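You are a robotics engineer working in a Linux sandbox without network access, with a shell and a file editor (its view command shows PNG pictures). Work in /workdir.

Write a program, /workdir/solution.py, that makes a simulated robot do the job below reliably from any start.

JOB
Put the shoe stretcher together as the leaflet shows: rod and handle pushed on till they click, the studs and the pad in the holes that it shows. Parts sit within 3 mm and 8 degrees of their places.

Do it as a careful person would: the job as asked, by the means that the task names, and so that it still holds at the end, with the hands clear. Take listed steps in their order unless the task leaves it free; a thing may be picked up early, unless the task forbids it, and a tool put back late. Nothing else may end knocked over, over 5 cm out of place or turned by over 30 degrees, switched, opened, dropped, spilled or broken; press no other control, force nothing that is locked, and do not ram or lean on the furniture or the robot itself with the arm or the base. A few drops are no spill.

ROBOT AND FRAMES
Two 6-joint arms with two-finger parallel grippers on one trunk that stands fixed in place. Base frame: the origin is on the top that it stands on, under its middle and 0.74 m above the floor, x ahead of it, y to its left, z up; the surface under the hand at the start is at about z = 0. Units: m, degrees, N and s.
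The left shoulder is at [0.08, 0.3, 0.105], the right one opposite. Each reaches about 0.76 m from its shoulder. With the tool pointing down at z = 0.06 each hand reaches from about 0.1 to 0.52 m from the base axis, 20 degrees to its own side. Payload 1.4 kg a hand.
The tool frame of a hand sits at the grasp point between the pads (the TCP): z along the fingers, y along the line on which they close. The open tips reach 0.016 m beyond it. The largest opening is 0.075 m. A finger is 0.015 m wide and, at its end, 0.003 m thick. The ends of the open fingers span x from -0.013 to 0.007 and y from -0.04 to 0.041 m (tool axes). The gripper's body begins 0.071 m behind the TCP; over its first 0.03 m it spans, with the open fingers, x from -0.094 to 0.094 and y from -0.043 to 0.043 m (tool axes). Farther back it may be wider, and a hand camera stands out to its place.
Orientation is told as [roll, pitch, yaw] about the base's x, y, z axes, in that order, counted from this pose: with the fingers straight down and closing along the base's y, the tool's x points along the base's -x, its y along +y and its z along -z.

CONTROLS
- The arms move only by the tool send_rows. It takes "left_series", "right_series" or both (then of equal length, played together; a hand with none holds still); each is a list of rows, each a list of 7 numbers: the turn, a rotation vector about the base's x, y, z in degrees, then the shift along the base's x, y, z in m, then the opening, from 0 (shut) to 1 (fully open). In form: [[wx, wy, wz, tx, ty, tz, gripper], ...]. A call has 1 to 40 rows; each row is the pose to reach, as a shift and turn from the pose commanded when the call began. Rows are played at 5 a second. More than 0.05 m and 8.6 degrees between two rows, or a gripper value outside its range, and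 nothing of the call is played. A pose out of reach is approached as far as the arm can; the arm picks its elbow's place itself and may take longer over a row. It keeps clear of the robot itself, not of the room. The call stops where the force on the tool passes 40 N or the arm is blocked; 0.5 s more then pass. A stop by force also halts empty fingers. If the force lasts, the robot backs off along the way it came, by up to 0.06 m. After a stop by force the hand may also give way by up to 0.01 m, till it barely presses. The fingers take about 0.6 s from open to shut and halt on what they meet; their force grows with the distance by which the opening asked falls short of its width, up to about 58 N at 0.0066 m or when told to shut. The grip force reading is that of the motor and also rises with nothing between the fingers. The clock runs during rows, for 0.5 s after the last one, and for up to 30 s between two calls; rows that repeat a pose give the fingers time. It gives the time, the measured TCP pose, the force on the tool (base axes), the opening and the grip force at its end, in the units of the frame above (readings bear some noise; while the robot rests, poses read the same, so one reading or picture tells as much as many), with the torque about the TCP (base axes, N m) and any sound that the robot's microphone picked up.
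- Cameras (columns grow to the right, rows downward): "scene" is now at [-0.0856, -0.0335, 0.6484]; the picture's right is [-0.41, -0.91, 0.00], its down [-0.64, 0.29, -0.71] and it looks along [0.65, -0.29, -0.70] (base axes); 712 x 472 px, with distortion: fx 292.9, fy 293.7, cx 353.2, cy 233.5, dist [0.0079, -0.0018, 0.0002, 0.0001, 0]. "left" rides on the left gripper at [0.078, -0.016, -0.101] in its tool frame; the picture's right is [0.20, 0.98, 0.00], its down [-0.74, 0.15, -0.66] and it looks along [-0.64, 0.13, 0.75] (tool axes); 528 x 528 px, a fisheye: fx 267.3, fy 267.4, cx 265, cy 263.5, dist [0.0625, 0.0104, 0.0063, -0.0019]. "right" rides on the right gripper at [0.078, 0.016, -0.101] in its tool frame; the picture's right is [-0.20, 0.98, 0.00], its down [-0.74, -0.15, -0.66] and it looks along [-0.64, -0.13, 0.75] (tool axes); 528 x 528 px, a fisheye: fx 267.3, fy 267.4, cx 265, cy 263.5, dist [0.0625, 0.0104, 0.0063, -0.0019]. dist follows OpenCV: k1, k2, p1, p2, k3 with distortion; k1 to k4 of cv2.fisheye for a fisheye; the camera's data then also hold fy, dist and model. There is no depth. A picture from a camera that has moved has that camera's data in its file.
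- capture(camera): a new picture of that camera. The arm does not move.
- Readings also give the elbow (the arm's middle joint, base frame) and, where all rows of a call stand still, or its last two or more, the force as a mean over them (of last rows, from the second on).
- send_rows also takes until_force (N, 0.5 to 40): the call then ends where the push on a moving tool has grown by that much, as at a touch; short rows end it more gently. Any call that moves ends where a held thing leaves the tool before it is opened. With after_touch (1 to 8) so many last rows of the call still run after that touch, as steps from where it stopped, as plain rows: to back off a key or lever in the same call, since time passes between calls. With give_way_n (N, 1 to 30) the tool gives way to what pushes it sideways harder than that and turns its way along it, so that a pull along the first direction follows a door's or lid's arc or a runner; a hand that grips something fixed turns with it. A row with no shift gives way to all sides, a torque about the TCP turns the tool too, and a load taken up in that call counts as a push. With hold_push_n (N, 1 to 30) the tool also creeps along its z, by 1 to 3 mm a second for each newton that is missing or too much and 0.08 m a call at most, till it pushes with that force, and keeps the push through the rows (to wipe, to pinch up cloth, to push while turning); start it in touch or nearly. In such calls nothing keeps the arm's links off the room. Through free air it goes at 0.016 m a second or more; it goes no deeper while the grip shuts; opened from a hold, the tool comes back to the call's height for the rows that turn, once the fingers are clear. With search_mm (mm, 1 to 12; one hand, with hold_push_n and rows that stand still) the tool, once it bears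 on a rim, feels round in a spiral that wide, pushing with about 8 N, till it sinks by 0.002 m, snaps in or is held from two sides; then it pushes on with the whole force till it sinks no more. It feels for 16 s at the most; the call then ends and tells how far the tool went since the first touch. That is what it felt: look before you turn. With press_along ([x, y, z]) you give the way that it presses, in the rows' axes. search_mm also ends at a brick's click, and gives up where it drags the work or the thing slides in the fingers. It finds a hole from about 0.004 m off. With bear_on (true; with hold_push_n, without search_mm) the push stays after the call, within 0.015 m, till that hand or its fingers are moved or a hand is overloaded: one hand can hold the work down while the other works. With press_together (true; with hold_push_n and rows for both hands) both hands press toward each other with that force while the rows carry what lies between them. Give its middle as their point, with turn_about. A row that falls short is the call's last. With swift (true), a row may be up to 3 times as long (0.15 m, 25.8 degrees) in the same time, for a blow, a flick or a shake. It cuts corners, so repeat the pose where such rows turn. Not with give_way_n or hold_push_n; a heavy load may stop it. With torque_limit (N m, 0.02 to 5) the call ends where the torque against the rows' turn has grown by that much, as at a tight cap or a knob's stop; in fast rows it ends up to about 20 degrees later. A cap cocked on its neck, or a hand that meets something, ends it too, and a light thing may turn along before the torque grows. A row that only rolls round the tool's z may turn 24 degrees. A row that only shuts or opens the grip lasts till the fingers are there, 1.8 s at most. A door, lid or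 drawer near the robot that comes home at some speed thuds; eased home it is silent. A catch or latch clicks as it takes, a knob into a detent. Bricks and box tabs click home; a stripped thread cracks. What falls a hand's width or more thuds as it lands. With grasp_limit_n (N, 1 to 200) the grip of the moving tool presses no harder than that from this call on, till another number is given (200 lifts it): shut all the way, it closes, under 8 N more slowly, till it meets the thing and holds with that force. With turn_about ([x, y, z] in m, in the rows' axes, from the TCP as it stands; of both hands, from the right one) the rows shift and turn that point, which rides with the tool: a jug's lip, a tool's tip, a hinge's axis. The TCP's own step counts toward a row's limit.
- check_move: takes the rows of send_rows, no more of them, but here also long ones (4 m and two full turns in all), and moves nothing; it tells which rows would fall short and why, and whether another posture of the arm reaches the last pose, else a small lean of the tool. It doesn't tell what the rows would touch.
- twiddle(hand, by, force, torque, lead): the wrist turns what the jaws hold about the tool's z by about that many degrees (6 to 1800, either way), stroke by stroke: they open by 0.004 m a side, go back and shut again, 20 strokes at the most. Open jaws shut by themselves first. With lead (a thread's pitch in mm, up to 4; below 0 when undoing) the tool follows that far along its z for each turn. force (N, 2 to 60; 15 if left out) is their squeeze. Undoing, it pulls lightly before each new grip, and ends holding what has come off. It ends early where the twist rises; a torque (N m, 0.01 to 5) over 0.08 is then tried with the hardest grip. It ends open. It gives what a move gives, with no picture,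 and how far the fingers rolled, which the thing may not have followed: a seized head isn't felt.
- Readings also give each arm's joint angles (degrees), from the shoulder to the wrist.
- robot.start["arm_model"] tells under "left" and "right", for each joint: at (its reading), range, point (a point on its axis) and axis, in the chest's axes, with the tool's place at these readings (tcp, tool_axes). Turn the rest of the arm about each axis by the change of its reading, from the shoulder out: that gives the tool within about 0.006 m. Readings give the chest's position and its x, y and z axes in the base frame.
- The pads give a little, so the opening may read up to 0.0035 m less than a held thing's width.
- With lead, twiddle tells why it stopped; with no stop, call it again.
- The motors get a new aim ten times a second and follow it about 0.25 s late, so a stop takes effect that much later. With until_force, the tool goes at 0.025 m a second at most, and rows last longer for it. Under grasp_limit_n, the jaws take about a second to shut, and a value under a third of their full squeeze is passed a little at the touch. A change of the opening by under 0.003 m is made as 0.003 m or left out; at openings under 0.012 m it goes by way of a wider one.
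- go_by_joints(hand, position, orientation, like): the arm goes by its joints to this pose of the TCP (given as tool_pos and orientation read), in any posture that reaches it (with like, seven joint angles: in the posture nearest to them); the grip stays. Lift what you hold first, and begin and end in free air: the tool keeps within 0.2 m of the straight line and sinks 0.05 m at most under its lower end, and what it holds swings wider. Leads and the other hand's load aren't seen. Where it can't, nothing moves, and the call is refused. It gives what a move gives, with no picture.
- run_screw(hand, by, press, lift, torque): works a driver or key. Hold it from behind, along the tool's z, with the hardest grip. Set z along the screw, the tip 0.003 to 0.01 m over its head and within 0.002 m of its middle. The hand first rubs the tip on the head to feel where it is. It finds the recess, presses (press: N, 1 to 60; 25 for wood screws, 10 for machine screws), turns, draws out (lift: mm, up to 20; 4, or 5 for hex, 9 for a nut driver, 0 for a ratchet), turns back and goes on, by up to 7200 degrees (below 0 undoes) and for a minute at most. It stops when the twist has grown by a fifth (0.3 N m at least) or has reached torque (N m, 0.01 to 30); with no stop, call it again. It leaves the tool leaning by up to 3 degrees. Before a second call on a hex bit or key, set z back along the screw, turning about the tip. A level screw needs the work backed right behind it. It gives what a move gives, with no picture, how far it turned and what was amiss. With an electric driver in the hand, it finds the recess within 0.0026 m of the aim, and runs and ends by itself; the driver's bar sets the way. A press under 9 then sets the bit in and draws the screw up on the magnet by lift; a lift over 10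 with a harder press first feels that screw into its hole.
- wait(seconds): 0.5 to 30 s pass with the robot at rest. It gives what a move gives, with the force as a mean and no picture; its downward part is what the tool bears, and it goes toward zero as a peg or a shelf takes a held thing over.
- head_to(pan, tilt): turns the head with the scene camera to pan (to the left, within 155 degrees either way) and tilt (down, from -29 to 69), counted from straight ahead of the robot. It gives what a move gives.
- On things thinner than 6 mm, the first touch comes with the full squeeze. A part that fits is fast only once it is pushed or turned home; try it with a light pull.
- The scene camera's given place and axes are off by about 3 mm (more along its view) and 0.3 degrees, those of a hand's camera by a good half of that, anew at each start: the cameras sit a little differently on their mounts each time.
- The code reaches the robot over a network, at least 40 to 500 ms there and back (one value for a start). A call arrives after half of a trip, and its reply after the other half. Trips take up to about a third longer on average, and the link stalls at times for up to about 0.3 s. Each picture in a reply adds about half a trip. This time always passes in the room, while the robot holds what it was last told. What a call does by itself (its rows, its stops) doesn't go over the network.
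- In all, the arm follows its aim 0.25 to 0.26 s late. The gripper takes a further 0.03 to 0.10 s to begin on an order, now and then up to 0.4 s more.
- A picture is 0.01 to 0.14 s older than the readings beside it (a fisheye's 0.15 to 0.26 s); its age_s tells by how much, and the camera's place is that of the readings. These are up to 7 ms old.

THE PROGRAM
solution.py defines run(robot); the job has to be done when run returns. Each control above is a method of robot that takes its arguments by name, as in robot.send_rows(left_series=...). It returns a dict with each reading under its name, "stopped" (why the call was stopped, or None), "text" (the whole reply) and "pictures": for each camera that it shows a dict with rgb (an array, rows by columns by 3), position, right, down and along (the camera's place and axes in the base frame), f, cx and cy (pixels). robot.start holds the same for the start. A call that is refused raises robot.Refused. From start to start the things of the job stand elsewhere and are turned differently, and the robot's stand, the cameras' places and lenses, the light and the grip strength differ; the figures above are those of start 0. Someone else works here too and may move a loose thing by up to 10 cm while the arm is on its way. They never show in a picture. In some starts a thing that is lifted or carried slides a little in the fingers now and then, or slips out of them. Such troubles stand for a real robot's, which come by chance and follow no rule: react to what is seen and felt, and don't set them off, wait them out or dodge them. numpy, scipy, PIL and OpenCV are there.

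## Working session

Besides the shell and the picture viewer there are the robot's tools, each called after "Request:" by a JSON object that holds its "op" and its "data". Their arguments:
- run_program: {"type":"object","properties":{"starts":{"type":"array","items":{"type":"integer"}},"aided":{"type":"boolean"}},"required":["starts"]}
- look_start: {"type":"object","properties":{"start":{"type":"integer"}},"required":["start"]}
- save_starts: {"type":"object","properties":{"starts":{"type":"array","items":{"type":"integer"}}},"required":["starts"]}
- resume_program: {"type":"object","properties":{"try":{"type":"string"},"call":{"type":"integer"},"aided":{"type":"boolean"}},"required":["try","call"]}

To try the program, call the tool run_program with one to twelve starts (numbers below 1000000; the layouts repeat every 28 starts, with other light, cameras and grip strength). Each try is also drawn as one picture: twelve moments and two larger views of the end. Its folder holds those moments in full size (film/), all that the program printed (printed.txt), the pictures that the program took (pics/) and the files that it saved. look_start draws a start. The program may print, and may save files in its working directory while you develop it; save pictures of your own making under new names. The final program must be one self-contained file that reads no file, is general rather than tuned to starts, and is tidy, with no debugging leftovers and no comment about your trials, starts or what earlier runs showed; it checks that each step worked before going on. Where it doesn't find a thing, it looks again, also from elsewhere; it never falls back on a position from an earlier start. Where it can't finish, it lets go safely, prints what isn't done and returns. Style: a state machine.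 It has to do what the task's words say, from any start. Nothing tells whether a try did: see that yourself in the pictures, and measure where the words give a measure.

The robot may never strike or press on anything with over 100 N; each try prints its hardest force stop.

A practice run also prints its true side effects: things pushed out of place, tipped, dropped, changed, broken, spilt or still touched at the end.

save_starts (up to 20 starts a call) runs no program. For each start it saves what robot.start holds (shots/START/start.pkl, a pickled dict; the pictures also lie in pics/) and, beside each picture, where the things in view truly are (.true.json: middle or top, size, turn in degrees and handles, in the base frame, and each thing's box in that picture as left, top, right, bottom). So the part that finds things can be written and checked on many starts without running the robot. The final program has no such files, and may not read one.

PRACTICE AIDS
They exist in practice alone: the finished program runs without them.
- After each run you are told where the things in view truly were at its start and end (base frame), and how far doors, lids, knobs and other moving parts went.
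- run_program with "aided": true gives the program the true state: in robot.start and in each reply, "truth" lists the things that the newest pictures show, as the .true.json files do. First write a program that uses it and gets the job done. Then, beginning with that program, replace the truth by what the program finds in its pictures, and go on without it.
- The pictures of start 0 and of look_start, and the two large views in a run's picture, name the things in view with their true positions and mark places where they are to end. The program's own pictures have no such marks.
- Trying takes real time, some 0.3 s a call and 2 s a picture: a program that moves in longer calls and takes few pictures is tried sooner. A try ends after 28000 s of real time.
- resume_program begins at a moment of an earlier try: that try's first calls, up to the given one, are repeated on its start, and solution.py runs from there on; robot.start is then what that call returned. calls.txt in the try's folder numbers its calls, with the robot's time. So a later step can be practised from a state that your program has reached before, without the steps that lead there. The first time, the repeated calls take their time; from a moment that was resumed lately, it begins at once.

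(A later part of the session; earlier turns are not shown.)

Request:
{"op": "run_program", "data": {"starts": [789090,471469,660134,205818,809412,621207,456809,574826,845205,343888,411024,293024]}}

```text
start 789090: the program ran to its end; ended at 830 s after 369 calls; force stops 0; side effects: none; picture: runs/049_start789090/film.png
truly, at the start (base frame, m): stretcher toe block middle [0.309, -0.114, 0.031], turned 125.0 degrees; length spacer middle [0.394, -0.414, 0.035], turned -48.0 degrees; stretcher heel block middle [0.615, -0.369, 0.032], turned -80.0 degrees; bunion stud middle [0.112, -0.136, 0.032], turned -48.0 degrees; bunion stud middle [0.145, -0.171, 0.032], turned -48.0 degrees; bunion stud middle [0.177, -0.207, 0.032], turned -48.0 degrees; instep pad middle [0.174, -0.114, 0.032], turned -48.0 degrees; stretcher rod middle [0.293, -0.304, 0.033], turned -138.0 degrees; stretcher handle middle [0.481, -0.475, 0.034], turned 126.0 degrees; shoe stretcher project board middle [0.376, -0.248, 0.005], turned -48.0 degrees; parts rack middle [0.31, -0.308, 0.021], turned -48.0 degrees; shoe stretcher leaflet middle [0.59, -0.046, 0.133], turned -45.0 degrees
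truly, at the end (base frame, m): stretcher toe block middle [0.303, -0.107, 0.031], turned 128.0 degrees; length spacer middle [0.368, -0.185, 0.032], turned -50.0 degrees; stretcher heel block middle [0.399, -0.221, 0.032], turned -50.0 degrees; bunion stud middle [0.322, -0.103, 0.043], turned -20.0 degrees; bunion stud middle [0.279, -0.105, 0.039], turned -139.0 degrees; bunion stud middle [0.29, -0.065, 0.036], turned 52.0 degrees; instep pad middle [0.326, -0.134, 0.049], turned 144.0 degrees; stretcher handle middle [0.428, -0.258, 0.033], turned -147.0 degrees; parts rack middle [0.31, -0.308, 0.021], turned -48.0 degrees; shoe stretcher project board middle [0.376, -0.248, 0.005], turned -48.0 degrees
The shoe stretcher is put together.

start 471469: the program ran to its end; ended at 988 s after 403 calls; force stops 0; side effects: none; picture: runs/049_start471469/film.png
truly, at the start (base frame, m): stretcher toe block middle [0.315, 0.024, 0.031], turned 126.0 degrees; length spacer middle [0.414, -0.272, 0.035], turned -45.0 degrees; stretcher heel block middle [0.612, -0.279, 0.032], turned -93.0 degrees; bunion stud middle [0.12, -0.007, 0.032], turned -45.0 degrees; bunion stud middle [0.154, -0.041, 0.032], turned -45.0 degrees; bunion stud middle [0.188, -0.075, 0.032], turned -45.0 degrees; instep pad middle [0.18, 0.018, 0.032], turned -45.0 degrees; stretcher rod middle [0.308, -0.166, 0.033], turned -135.0 degrees; stretcher handle middle [0.505, -0.328, 0.034], turned 129.0 degrees; parts rack middle [0.325, -0.17, 0.021], turned -45.0 degrees; shoe stretcher project board middle [0.389, -0.106, 0.005], turned -45.0 degrees; shoe stretcher leaflet middle [0.61, 0.082, 0.133], turned -46.0 degrees
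truly, at the end (base frame, m): stretcher toe block middle [0.307, 0.033, 0.031], turned 133.0 degrees; length spacer middle [0.377, -0.041, 0.032], turned -46.0 degrees; stretcher heel block middle [0.41, -0.075, 0.032], turned -46.0 degrees; bunion stud middle [0.325, 0.038, 0.043], turned 13.0 degrees; bunion stud middle [0.283, 0.033, 0.039], turned 29.0 degrees; bunion stud middle [0.29, 0.074, 0.036], turned 59.0 degrees; instep pad middle [0.331, 0.007, 0.049], turned -46.0 degrees; stretcher handle middle [0.442, -0.109, 0.033], turned 49.0 degrees; parts rack middle [0.326, -0.169, 0.021], turned -45.0 degrees
The shoe stretcher is put together.

start 660134: the program ran to its end; ended at 643 s after 322 calls; force stops 0; side effects: none; picture: runs/049_start660134/film.png
truly, at the start (base frame, m): stretcher toe block middle [0.351, -0.082, 0.031], turned 127.0 degrees; length spacer middle [0.45, -0.378, 0.035], turned -45.0 degrees; stretcher heel block middle [0.65, -0.306, 0.032], turned 9.0 degrees; bunion stud middle [0.156, -0.113, 0.032], turned -45.0 degrees; bunion stud middle [0.19, -0.147, 0.032], turned -45.0 degrees; bunion stud middle [0.223, -0.181, 0.032], turned -45.0 degrees; instep pad middle [0.216, -0.088, 0.032], turned -45.0 degrees; stretcher rod middle [0.344, -0.272, 0.033], turned -135.0 degrees; parts rack middle [0.361, -0.276, 0.021], turned -45.0 degrees; shoe stretcher project board middle [0.424, -0.212, 0.005], turned -45.0 degrees; shoe stretcher leaflet middle [0.611, -0.002, 0.133], turned -45.0 degrees
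truly, at the end (base frame, m): stretcher toe block middle [0.348, -0.08, 0.031], turned 134.0 degrees; length spacer middle [0.42, -0.153, 0.032], turned -45.0 degrees; stretcher heel block middle [0.454, -0.186, 0.032], turned -46.0 degrees; bunion stud middle [0.367, -0.075, 0.043], turned 180.0 degrees; bunion stud middle [0.325, -0.08, 0.039], turned -150.0 degrees; bunion stud middle [0.332, -0.039, 0.036], turned 149.0 degrees; instep pad middle [0.374, -0.106, 0.049], turned -60.0 degrees; stretcher rod middle [0.437, -0.17, 0.033], turned 46.0 degrees; stretcher handle middle [0.486, -0.22, 0.033], turned -158.0 degrees; parts rack middle [0.36, -0.276, 0.021], turned -45.0 degrees; shoe stretcher project board middle [0.424, -0.212, 0.005], turned -45.0 degrees
The shoe stretcher is put together.

start 205818: the program ran to its end; ended at 817 s after 374 calls; force stops 0; side effects: none; picture: runs/049_start205818/film.png
truly, at the start (base frame, m): stretcher toe block middle [0.315, -0.117, 0.031], turned 127.0 degrees; length spacer middle [0.414, -0.413, 0.035], turned -45.0 degrees; stretcher heel block middle [0.609, -0.342, 0.032], turned -105.0 degrees; bunion stud middle [0.12, -0.148, 0.032], turned -45.0 degrees; bunion stud middle [0.154, -0.182, 0.032], turned -45.0 degrees; bunion stud middle [0.188, -0.216, 0.032], turned -45.0 degrees; instep pad middle [0.18, -0.124, 0.032], turned -45.0 degrees; stretcher rod middle [0.308, -0.308, 0.033], turned -135.0 degrees; stretcher handle middle [0.505, -0.469, 0.034], turned 129.0 degrees; shoe stretcher project board middle [0.389, -0.247, 0.005], turned -45.0 degrees; parts rack middle [0.325, -0.311, 0.021], turned -45.0 degrees; shoe stretcher leaflet middle [0.593,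 -0.035, 0.133], turned -45.0 degrees
truly, at the end (base frame, m): stretcher toe block middle [0.308, -0.107, 0.031], turned 132.0 degrees; length spacer middle [0.379, -0.181, 0.032], turned -47.0 degrees; stretcher heel block middle [0.411, -0.216, 0.032], turned -47.0 degrees; bunion stud middle [0.327, -0.101, 0.043], turned 28.0 degrees; bunion stud middle [0.285, -0.107, 0.039], turned 43.0 degrees; bunion stud middle [0.292, -0.065, 0.036], turned 29.0 degrees; instep pad middle [0.333, -0.133, 0.049], turned 134.0 degrees; stretcher handle middle [0.443, -0.249, 0.033], turned -141.0 degrees; parts rack middle [0.325, -0.311, 0.021], turned -45.0 degrees; shoe stretcher project board middle [0.389, -0.248, 0.005], turned -45.0 degrees
The shoe stretcher is put together.

start 809412: the program ran to its end; ended at 692 s after 336 calls; force stops 0; side effects: none; picture: runs/049_start809412/film.png
truly, at the start (base frame, m): stretcher toe block middle [0.331, -0.065, 0.031], turned 129.0 degrees; length spacer middle [0.436, -0.359, 0.035], turned -44.0 degrees; stretcher heel block middle [0.691, -0.319, 0.032], turned 9.0 degrees; bunion stud middle [0.136, -0.101, 0.032], turned -44.0 degrees; bunion stud middle [0.171, -0.134, 0.032], turned -44.0 degrees; bunion stud middle [0.206, -0.167, 0.032], turned -44.0 degrees; instep pad middle [0.196, -0.075, 0.032], turned -44.0 degrees; stretcher rod middle [0.328, -0.256, 0.033], turned -134.0 degrees; parts rack middle [0.345, -0.259, 0.021], turned -44.0 degrees; shoe stretcher project board middle [0.407, -0.194, 0.005], turned -44.0 degrees; shoe stretcher leaflet middle [0.603, 0.017, 0.133], turned -45.0 degrees
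truly, at the end (base frame, m): stretcher toe block middle [0.319, -0.069, 0.031], turned 139.0 degrees; length spacer middle [0.398, -0.134, 0.032], turned -40.0 degrees; stretcher heel block middle [0.434, -0.165, 0.032], turned -40.0 degrees; bunion stud middle [0.337, -0.062, 0.043], turned -9.0 degrees; bunion stud middle [0.296, -0.071, 0.039], turned -145.0 degrees; bunion stud middle [0.299, -0.029, 0.036], turned 154.0 degrees; instep pad middle [0.347, -0.091, 0.049], turned 155.0 degrees; stretcher rod middle [0.416, -0.15, 0.033], turned 51.0 degrees; stretcher handle middle [0.47, -0.195, 0.033], turned -139.0 degrees; parts rack middle [0.345, -0.259, 0.021], turned -44.0 degrees; shoe stretcher project board middle [0.407, -0.194, 0.005], turned -44.0 degrees
The shoe stretcher is put together.

start 621207: the program ran to its end; ended at 1073 s after 471 calls; force stops 0; side effects: none; picture: runs/049_start621207/film.png
truly, at the start (base frame, m): stretcher toe block middle [0.256, 0.09, 0.031], turned 172.0 degrees; length spacer middle [0.535, -0.049, 0.035], turned 0.0 degrees; stretcher heel block middle [0.673, 0.111, 0.032], turned 158.0 degrees; bunion stud middle [0.14, -0.07, 0.032], turned 0.0 degrees; bunion stud middle [0.188, -0.07, 0.032], turned 0.0 degrees; bunion stud middle [0.236, -0.07, 0.032], turned 0.0 degrees; instep pad middle [0.165, -0.01, 0.032], turned 0.0 degrees; stretcher rod middle [0.385, -0.049, 0.033], turned -90.0 degrees; stretcher handle middle [0.639, -0.025, 0.034], turned 174.0 degrees; shoe stretcher leaflet middle [0.388, 0.344, 0.133], turned -3.0 degrees; shoe stretcher project board middle [0.4, 0.05, 0.005], turned 0.0 degrees; parts rack middle [0.4, -0.04, 0.021], turned 0.0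 degrees
truly, at the end (base frame, m): stretcher toe block middle [0.245, 0.092, 0.031], turned 177.0 degrees; length spacer middle [0.348, 0.089, 0.032], turned -2.0 degrees; stretcher heel block middle [0.395, 0.088, 0.032], turned -2.0 degrees; bunion stud middle [0.255, 0.109, 0.043], turned -35.0 degrees; bunion stud middle [0.229, 0.076, 0.039], turned 16.0 degrees; bunion stud middle [0.205, 0.11, 0.036], turned 163.0 degrees; instep pad middle [0.281, 0.091, 0.049], turned 58.0 degrees; stretcher handle middle [0.442, 0.087, 0.033], turned -97.0 degrees; shoe stretcher leaflet middle [0.388, 0.344, 0.133], turned -3.0 degrees
The shoe stretcher is put together.

start 456809: the program ran to its end; ended at 673 s after 311 calls; force stops 0; side effects: none; picture: runs/049_start456809/film.png
truly, at the start (base frame, m): stretcher toe block middle [0.34, -0.196, 0.031], turned 83.0 degrees; length spacer middle [0.202, -0.476, 0.035], turned -90.0 degrees; stretcher heel block middle [0.397, -0.581, 0.032], turned -159.0 degrees; bunion stud middle [0.179, -0.081, 0.032], turned -90.0 degrees; bunion stud middle [0.179, -0.129, 0.032], turned -90.0 degrees; bunion stud middle [0.179, -0.177, 0.032], turned -90.0 degrees; instep pad middle [0.239, -0.105, 0.032], turned -90.0 degrees; stretcher rod middle [0.201, -0.326, 0.033], turned -180.0 degrees; stretcher handle middle [0.227, -0.579, 0.034], turned 84.0 degrees; shoe stretcher project board middle [0.3, -0.34, 0.005], turned -90.0 degrees; shoe stretcher leaflet middle [0.585, -0.35, 0.133], turned -90.0 degrees; parts rack middle [0.21, -0.341, 0.021], turned -90.0 degrees
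truly, at the end (base frame, m): stretcher toe block middle [0.339, -0.191, 0.031], turned 87.0 degrees; length spacer middle [0.335, -0.293, 0.032], turned -92.0 degrees; stretcher heel block middle [0.334, -0.341, 0.032], turned -92.0 degrees; bunion stud middle [0.355, -0.2, 0.043], turned -107.0 degrees; bunion stud middle [0.322, -0.174, 0.039], turned 117.0 degrees; bunion stud middle [0.358, -0.15, 0.036], turned -62.0 degrees; instep pad middle [0.338, -0.227, 0.049], turned -92.0 degrees; stretcher rod middle [0.334, -0.317, 0.033], turned 178.0 degrees; stretcher handle middle [0.332, -0.387, 0.033], turned 85.0 degrees; parts rack middle [0.211, -0.341, 0.021], turned -90.0 degrees; shoe stretcher project board middle [0.301, -0.34, 0.005], turned -90.0 degrees; shoe stretcher leaflet middle [0.585, -0.35, 0.133], turned -90.0 degrees
The shoe stretcher is put together.

start 574826: the program ran to its end; ended at 936 s after 441 calls; force stops 0; side effects: none; picture: runs/049_start574826/film.png
truly, at the start (base frame, m): stretcher toe block middle [0.338, 0.073, 0.031], turned 165.0 degrees; length spacer middle [0.598, -0.099, 0.035], turned -7.0 degrees; stretcher heel block middle [0.738, 0.081, 0.032], turned 165.0 degrees; bunion stud middle [0.204, -0.071, 0.032], turned -7.0 degrees; bunion stud middle [0.251, -0.077, 0.032], turned -7.0 degrees; bunion stud middle [0.299, -0.083, 0.032], turned -7.0 degrees; instep pad middle [0.236, -0.015, 0.032], turned -7.0 degrees; stretcher rod middle [0.45, -0.081, 0.033], turned -97.0 degrees; stretcher handle middle [0.704, -0.087, 0.034], turned 167.0 degrees; shoe stretcher leaflet middle [0.533, 0.334, 0.133], turned 0.0 degrees; shoe stretcher project board middle [0.476,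 0.016, 0.005], turned -7.0 degrees; parts rack middle [0.465, -0.073, 0.021], turned -7.0 degrees
truly, at the end (base frame, m): stretcher toe block middle [0.325, 0.079, 0.031], turned 167.0 degrees; length spacer middle [0.425, 0.058, 0.032], turned -12.0 degrees; stretcher heel block middle [0.472, 0.049, 0.032], turned -12.0 degrees; bunion stud middle [0.337, 0.095, 0.043], turned -72.0 degrees; bunion stud middle [0.306, 0.066, 0.039], turned -177.0 degrees; bunion stud middle [0.288, 0.105, 0.036], turned 138.0 degrees; instep pad middle [0.361, 0.072, 0.049], turned -27.0 degrees; stretcher handle middle [0.517, 0.039, 0.033], turned -105.0 degrees; shoe stretcher leaflet middle [0.533, 0.334, 0.133], turned 0.0 degrees
The shoe stretcher is put together.

start 845205: the program ran to its end; ended at 1171 s after 522 calls; force stops 0; side effects: none; picture: runs/049_start845205/film.png
truly, at the start (base frame, m): stretcher toe block middle [0.256, 0.09, 0.031], turned 172.0 degrees; length spacer middle [0.535, -0.049, 0.035], turned 0.0 degrees; stretcher heel block middle [0.687, 0.126, 0.032], turned 128.0 degrees; bunion stud middle [0.14, -0.07, 0.032], turned 0.0 degrees; bunion stud middle [0.188, -0.07, 0.032], turned 0.0 degrees; bunion stud middle [0.236, -0.07, 0.032], turned 0.0 degrees; instep pad middle [0.165, -0.01, 0.032], turned 0.0 degrees; stretcher rod middle [0.385, -0.049, 0.033], turned -90.0 degrees; stretcher handle middle [0.639, -0.025, 0.034], turned 174.0 degrees; shoe stretcher leaflet middle [0.407, 0.344, 0.133], turned -1.0 degrees; shoe stretcher project board middle [0.4, 0.05, 0.005], turned 0.0 degrees; parts rack middle [0.4, -0.04, 0.021], turned 0.0 degrees
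truly, at the end (base frame, m): stretcher toe block middle [0.26, 0.086, 0.031], turned 177.0 degrees; length spacer middle [0.362, 0.083, 0.032], turned -2.0 degrees; stretcher heel block middle [0.41, 0.082, 0.032], turned -2.0 degrees; bunion stud middle [0.27, 0.103, 0.043], turned -62.0 degrees; bunion stud middle [0.243, 0.07, 0.039], turned -24.0 degrees; bunion stud middle [0.219, 0.105, 0.036], turned -61.0 degrees; instep pad middle [0.296, 0.085, 0.049], turned -20.0 degrees; stretcher handle middle [0.456, 0.08, 0.033], turned 98.0 degrees; shoe stretcher leaflet middle [0.407, 0.344, 0.133], turned -1.0 degrees
The shoe stretcher is put together.

start 343888: the program ran to its end; ended at 1482 s after 552 calls; force stops 0; side effects: none; picture: runs/049_start343888/film.png
truly, at the start (base frame, m): stretcher toe block middle [0.256, 0.09, 0.031], turned 173.0 degrees; length spacer middle [0.535, -0.049, 0.035], turned 0.0 degrees; stretcher heel block middle [0.684, 0.166, 0.032], turned 76.0 degrees; bunion stud middle [0.14, -0.07, 0.032], turned 0.0 degrees; bunion stud middle [0.188, -0.07, 0.032], turned 0.0 degrees; bunion stud middle [0.236, -0.07, 0.032], turned 0.0 degrees; instep pad middle [0.165, -0.01, 0.032], turned 0.0 degrees; stretcher rod middle [0.385, -0.049, 0.033], turned -90.0 degrees; stretcher handle middle [0.639, -0.025, 0.034], turned -179.0 degrees; shoe stretcher leaflet middle [0.401, 0.34, 0.133], turned -1.0 degrees; shoe stretcher project board middle [0.4, 0.05, 0.005], turned 0.0 degrees; parts rack middle [0.4, -0.04, 0.021], turned 0.0 degrees
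truly, at the end (base frame, m): stretcher toe block middle [0.249, 0.088, 0.031], turned 177.0 degrees; length spacer middle [0.352, 0.085, 0.032], turned -2.0 degrees; stretcher heel block middle [0.4, 0.083, 0.032], turned -1.0 degrees; bunion stud middle [0.111, -0.067, 0.032], turned 0.0 degrees; bunion stud middle [0.159, -0.068, 0.032], turned 0.0 degrees; bunion stud middle [0.207, -0.068, 0.032], turned 0.0 degrees; instep pad middle [0.136, -0.008, 0.032], turned 0.0 degrees; stretcher handle middle [0.449, 0.082, 0.032], turned 107.0 degrees; shoe stretcher leaflet middle [0.401, 0.34, 0.133], turned -1.0 degrees
Not done: handle, stud1, stud2, stud3, pad (the handle is not where it was).

start 411024: the program ran to its end; ended at 1383 s after 595 calls; force stops 0; side effects: none; picture: runs/049_start411024/film.png
truly, at the start (base frame, m): stretcher toe block middle [0.356, 0.09, 0.031], turned 171.0 degrees; length spacer middle [0.635, -0.049, 0.035], turned 0.0 degrees; stretcher heel block middle [0.735, 0.09, 0.032], turned 0.0 degrees; bunion stud middle [0.24, -0.07, 0.032], turned 0.0 degrees; bunion stud middle [0.288, -0.07, 0.032], turned 0.0 degrees; bunion stud middle [0.336, -0.07, 0.032], turned 0.0 degrees; instep pad middle [0.265, -0.01, 0.032], turned 0.0 degrees; stretcher rod middle [0.485, -0.049, 0.033], turned -90.0 degrees; stretcher handle middle [0.739, -0.025, 0.034], turned 174.0 degrees; shoe stretcher leaflet middle [0.544, 0.334, 0.133], turned 2.0 degrees; shoe stretcher project board middle [0.5, 0.05, 0.005], turned 0.0 degrees; parts rack middle [0.5, -0.04, 0.021], turned 0.0 degrees
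truly, at the end (base frame, m): stretcher toe block middle [0.347, 0.088, 0.031], turned 179.0 degrees; length spacer middle [0.449, 0.088, 0.032], turned 0.0 degrees; stretcher heel block middle [0.497, 0.088, 0.032], turned 0.0 degrees; bunion stud middle [0.356, 0.105, 0.043], turned -59.0 degrees; bunion stud middle [0.331, 0.071, 0.039], turned -21.0 degrees; bunion stud middle [0.306, 0.105, 0.036], turned 158.0 degrees; instep pad middle [0.383, 0.088, 0.049], turned -30.0 degrees; stretcher handle middle [0.543, 0.087, 0.033], turned -127.0 degrees; shoe stretcher leaflet middle [0.544, 0.334, 0.133], turned 2.0 degrees
The shoe stretcher is put together.

start 293024: the program ran to its end; ended at 1219 s after 566 calls; force stops 0; side effects: none; picture: runs/049_start293024/film.png
truly, at the start (base frame, m): stretcher toe block middle [0.356, 0.09, 0.031], turned 172.0 degrees; length spacer middle [0.635, -0.049, 0.035], turned 0.0 degrees; stretcher heel block middle [0.724, 0.117, 0.032], turned -45.0 degrees; bunion stud middle [0.24, -0.07, 0.032], turned 0.0 degrees; bunion stud middle [0.288, -0.07, 0.032], turned 0.0 degrees; bunion stud middle [0.336, -0.07, 0.032], turned 0.0 degrees; instep pad middle [0.265, -0.01, 0.032], turned 0.0 degrees; stretcher rod middle [0.485, -0.049, 0.033], turned -90.0 degrees; stretcher handle middle [0.739, -0.025, 0.034], turned 174.0 degrees; shoe stretcher leaflet middle [0.438, 0.337, 0.133], turned -2.0 degrees; parts rack middle [0.5, -0.04, 0.021], turned 0.0 degrees; shoe stretcher project board middle [0.5, 0.05, 0.005], turned 0.0 degrees
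truly, at the end (base frame, m): stretcher toe block middle [0.343, 0.085, 0.031], turned -174.0 degrees; length spacer middle [0.445, 0.096, 0.032], turned 6.0 degrees; stretcher heel block middle [0.492, 0.101, 0.032], turned 6.0 degrees; bunion stud middle [0.351, 0.102, 0.043], turned -54.0 degrees; bunion stud middle [0.329, 0.066, 0.039], turned -12.0 degrees; bunion stud middle [0.3, 0.098, 0.036], turned 174.0 degrees; instep pad middle [0.379, 0.089, 0.049], turned -26.0 degrees; stretcher handle middle [0.538, 0.106, 0.033], turned 99.0 degrees; shoe stretcher leaflet middle [0.438, 0.337, 0.133], turned -2.0 degrees
The shoe stretcher is put together.
```

```bash
cd /workdir && cat runs/049_start343888/printed.txt | tail -20; tail -n 130 runs/049_start343888/calls.txt | cut -c1-150
```

```text
Not done: handle, stud1, stud2, stud3, pad (the handle is not where it was).
423 1090.2 s send_rows
424 1090.5 s capture
425 1091.2 s capture
426 1095.9 s send_rows
427 1096.1 s capture
428 1099.4 s send_rows
429 1103.9 s send_rows
430 1104.2 s capture
431 1105.0 s capture
432 1109.6 s send_rows
433 1109.9 s capture
434 1116.7 s send_rows
435 1119.5 s send_rows
436 1121.5 s send_rows
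437 1124.5 s send_rows
438 1130.3 s send_rows
439 1135.5 s send_rows
440 1139.3 s send_rows
441 1141.1 s send_rows
442 1146.4 s send_rows
443 1149.4 s send_rows
444 1149.7 s capture
445 1154.0 s send_rows
446 1154.3 s capture
447 1158.6 s send_rows
448 1158.8 s capture
449 1163.2 s send_rows
450 1163.5 s capture
451 1166.0 s send_rows
452 1170.0 s send_rows
453 1170.3 s capture
454 1172.6 s send_rows
455 1185.2 s send_rows
456 1193.4 s send_rows
457 1193.7 s capture
458 1194.4 s capture
459 1201.7 s send_rows
460 1202.0 s capture
461 1209.6 s send_rows
462 1214.6 s send_rows
463 1216.6 s send_rows
464 1219.6 s send_rows
465 1224.9 s send_rows
466 1228.1 s send_rows
467 1229.9 s send_rows
468 1235.6 s send_rows
469 1240.8 s send_rows
470 1242.5 s send_rows
471 1242.7 s capture
472 1247.0 s send_rows
473 1247.3 s capture
474 1251.6 s send_rows
475 1251.9 s capture
476 1256.2 s send_rows
477 1256.5 s capture
478 1259.0 s send_rows
479 1262.8 s send_rows
480 1263.2 s capture
481 1265.5 s send_rows
482 1270.7 s send_rows
483 1274.1 s send_rows
484 1274.4 s capture
485 1275.1 s capture
486 1280.9 s send_rows
487 1281.2 s capture
488 1287.8 s send_rows
489 1290.6 s send_rows
490 1292.7 s send_rows
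491 1295.7 s send_rows
492 1301.4 s send_rows
493 1307.0 s send_rows
494 1308.8 s send_rows
495 1314.1 s send_rows
496 1317.1 s send_rows
497 1317.4 s capture
498 1321.8 s send_rows
499 1322.1 s capture
500 1326.4 s send_rows
501 1326.7 s capture
502 1331.0 s send_rows
503 1331.2 s capture
504 1333.7 s send_rows
505 1337.7 s send_rows
506 1338.0 s capture
507 1340.3 s send_rows
508 1346.1 s send_rows
509 1351.4 s send_rows
510 1351.8 s capture
511 1352.6 s capture
512 1359.3 s send_rows
513 1359.6 s capture
514 1367.1 s send_rows
515 1372.2 s send_rows
516 1375.0 s send_rows
517 1377.0 s send_rows
518 1380.1 s send_rows
519 1385.3 s send_rows
520 1388.5 s send_rows
521 1390.3 s send_rows
522 1395.9 s send_rows
523 1401.1 s send_rows
524 1402.7 s send_rows
525 1403.0 s capture
526 1407.5 s send_rows
527 1407.9 s capture
528 1412.2 s send_rows
529 1412.4 s capture
530 1416.7 s send_rows
531 1417.0 s capture
532 1419.5 s send_rows
533 1423.3 s send_rows
534 1423.6 s capture
535 1425.9 s send_rows
536 1431.2 s send_rows
537 1434.6 s send_rows
538 1434.8 s capture
539 1435.6 s capture
540 1441.5 s send_rows
541 1442.7 s send_rows
542 1443.0 s capture
543 1446.4 s send_rows
544 1450.6 s send_rows
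545 1450.9 s capture
546 1453.4 s send_rows
547 1456.4 s send_rows
548 1463.9 s send_rows
549 1469.1 s send_rows
550 1472.7 s send_rows
551 1478.0 s send_rows
552 1481.6 s send_rows
```

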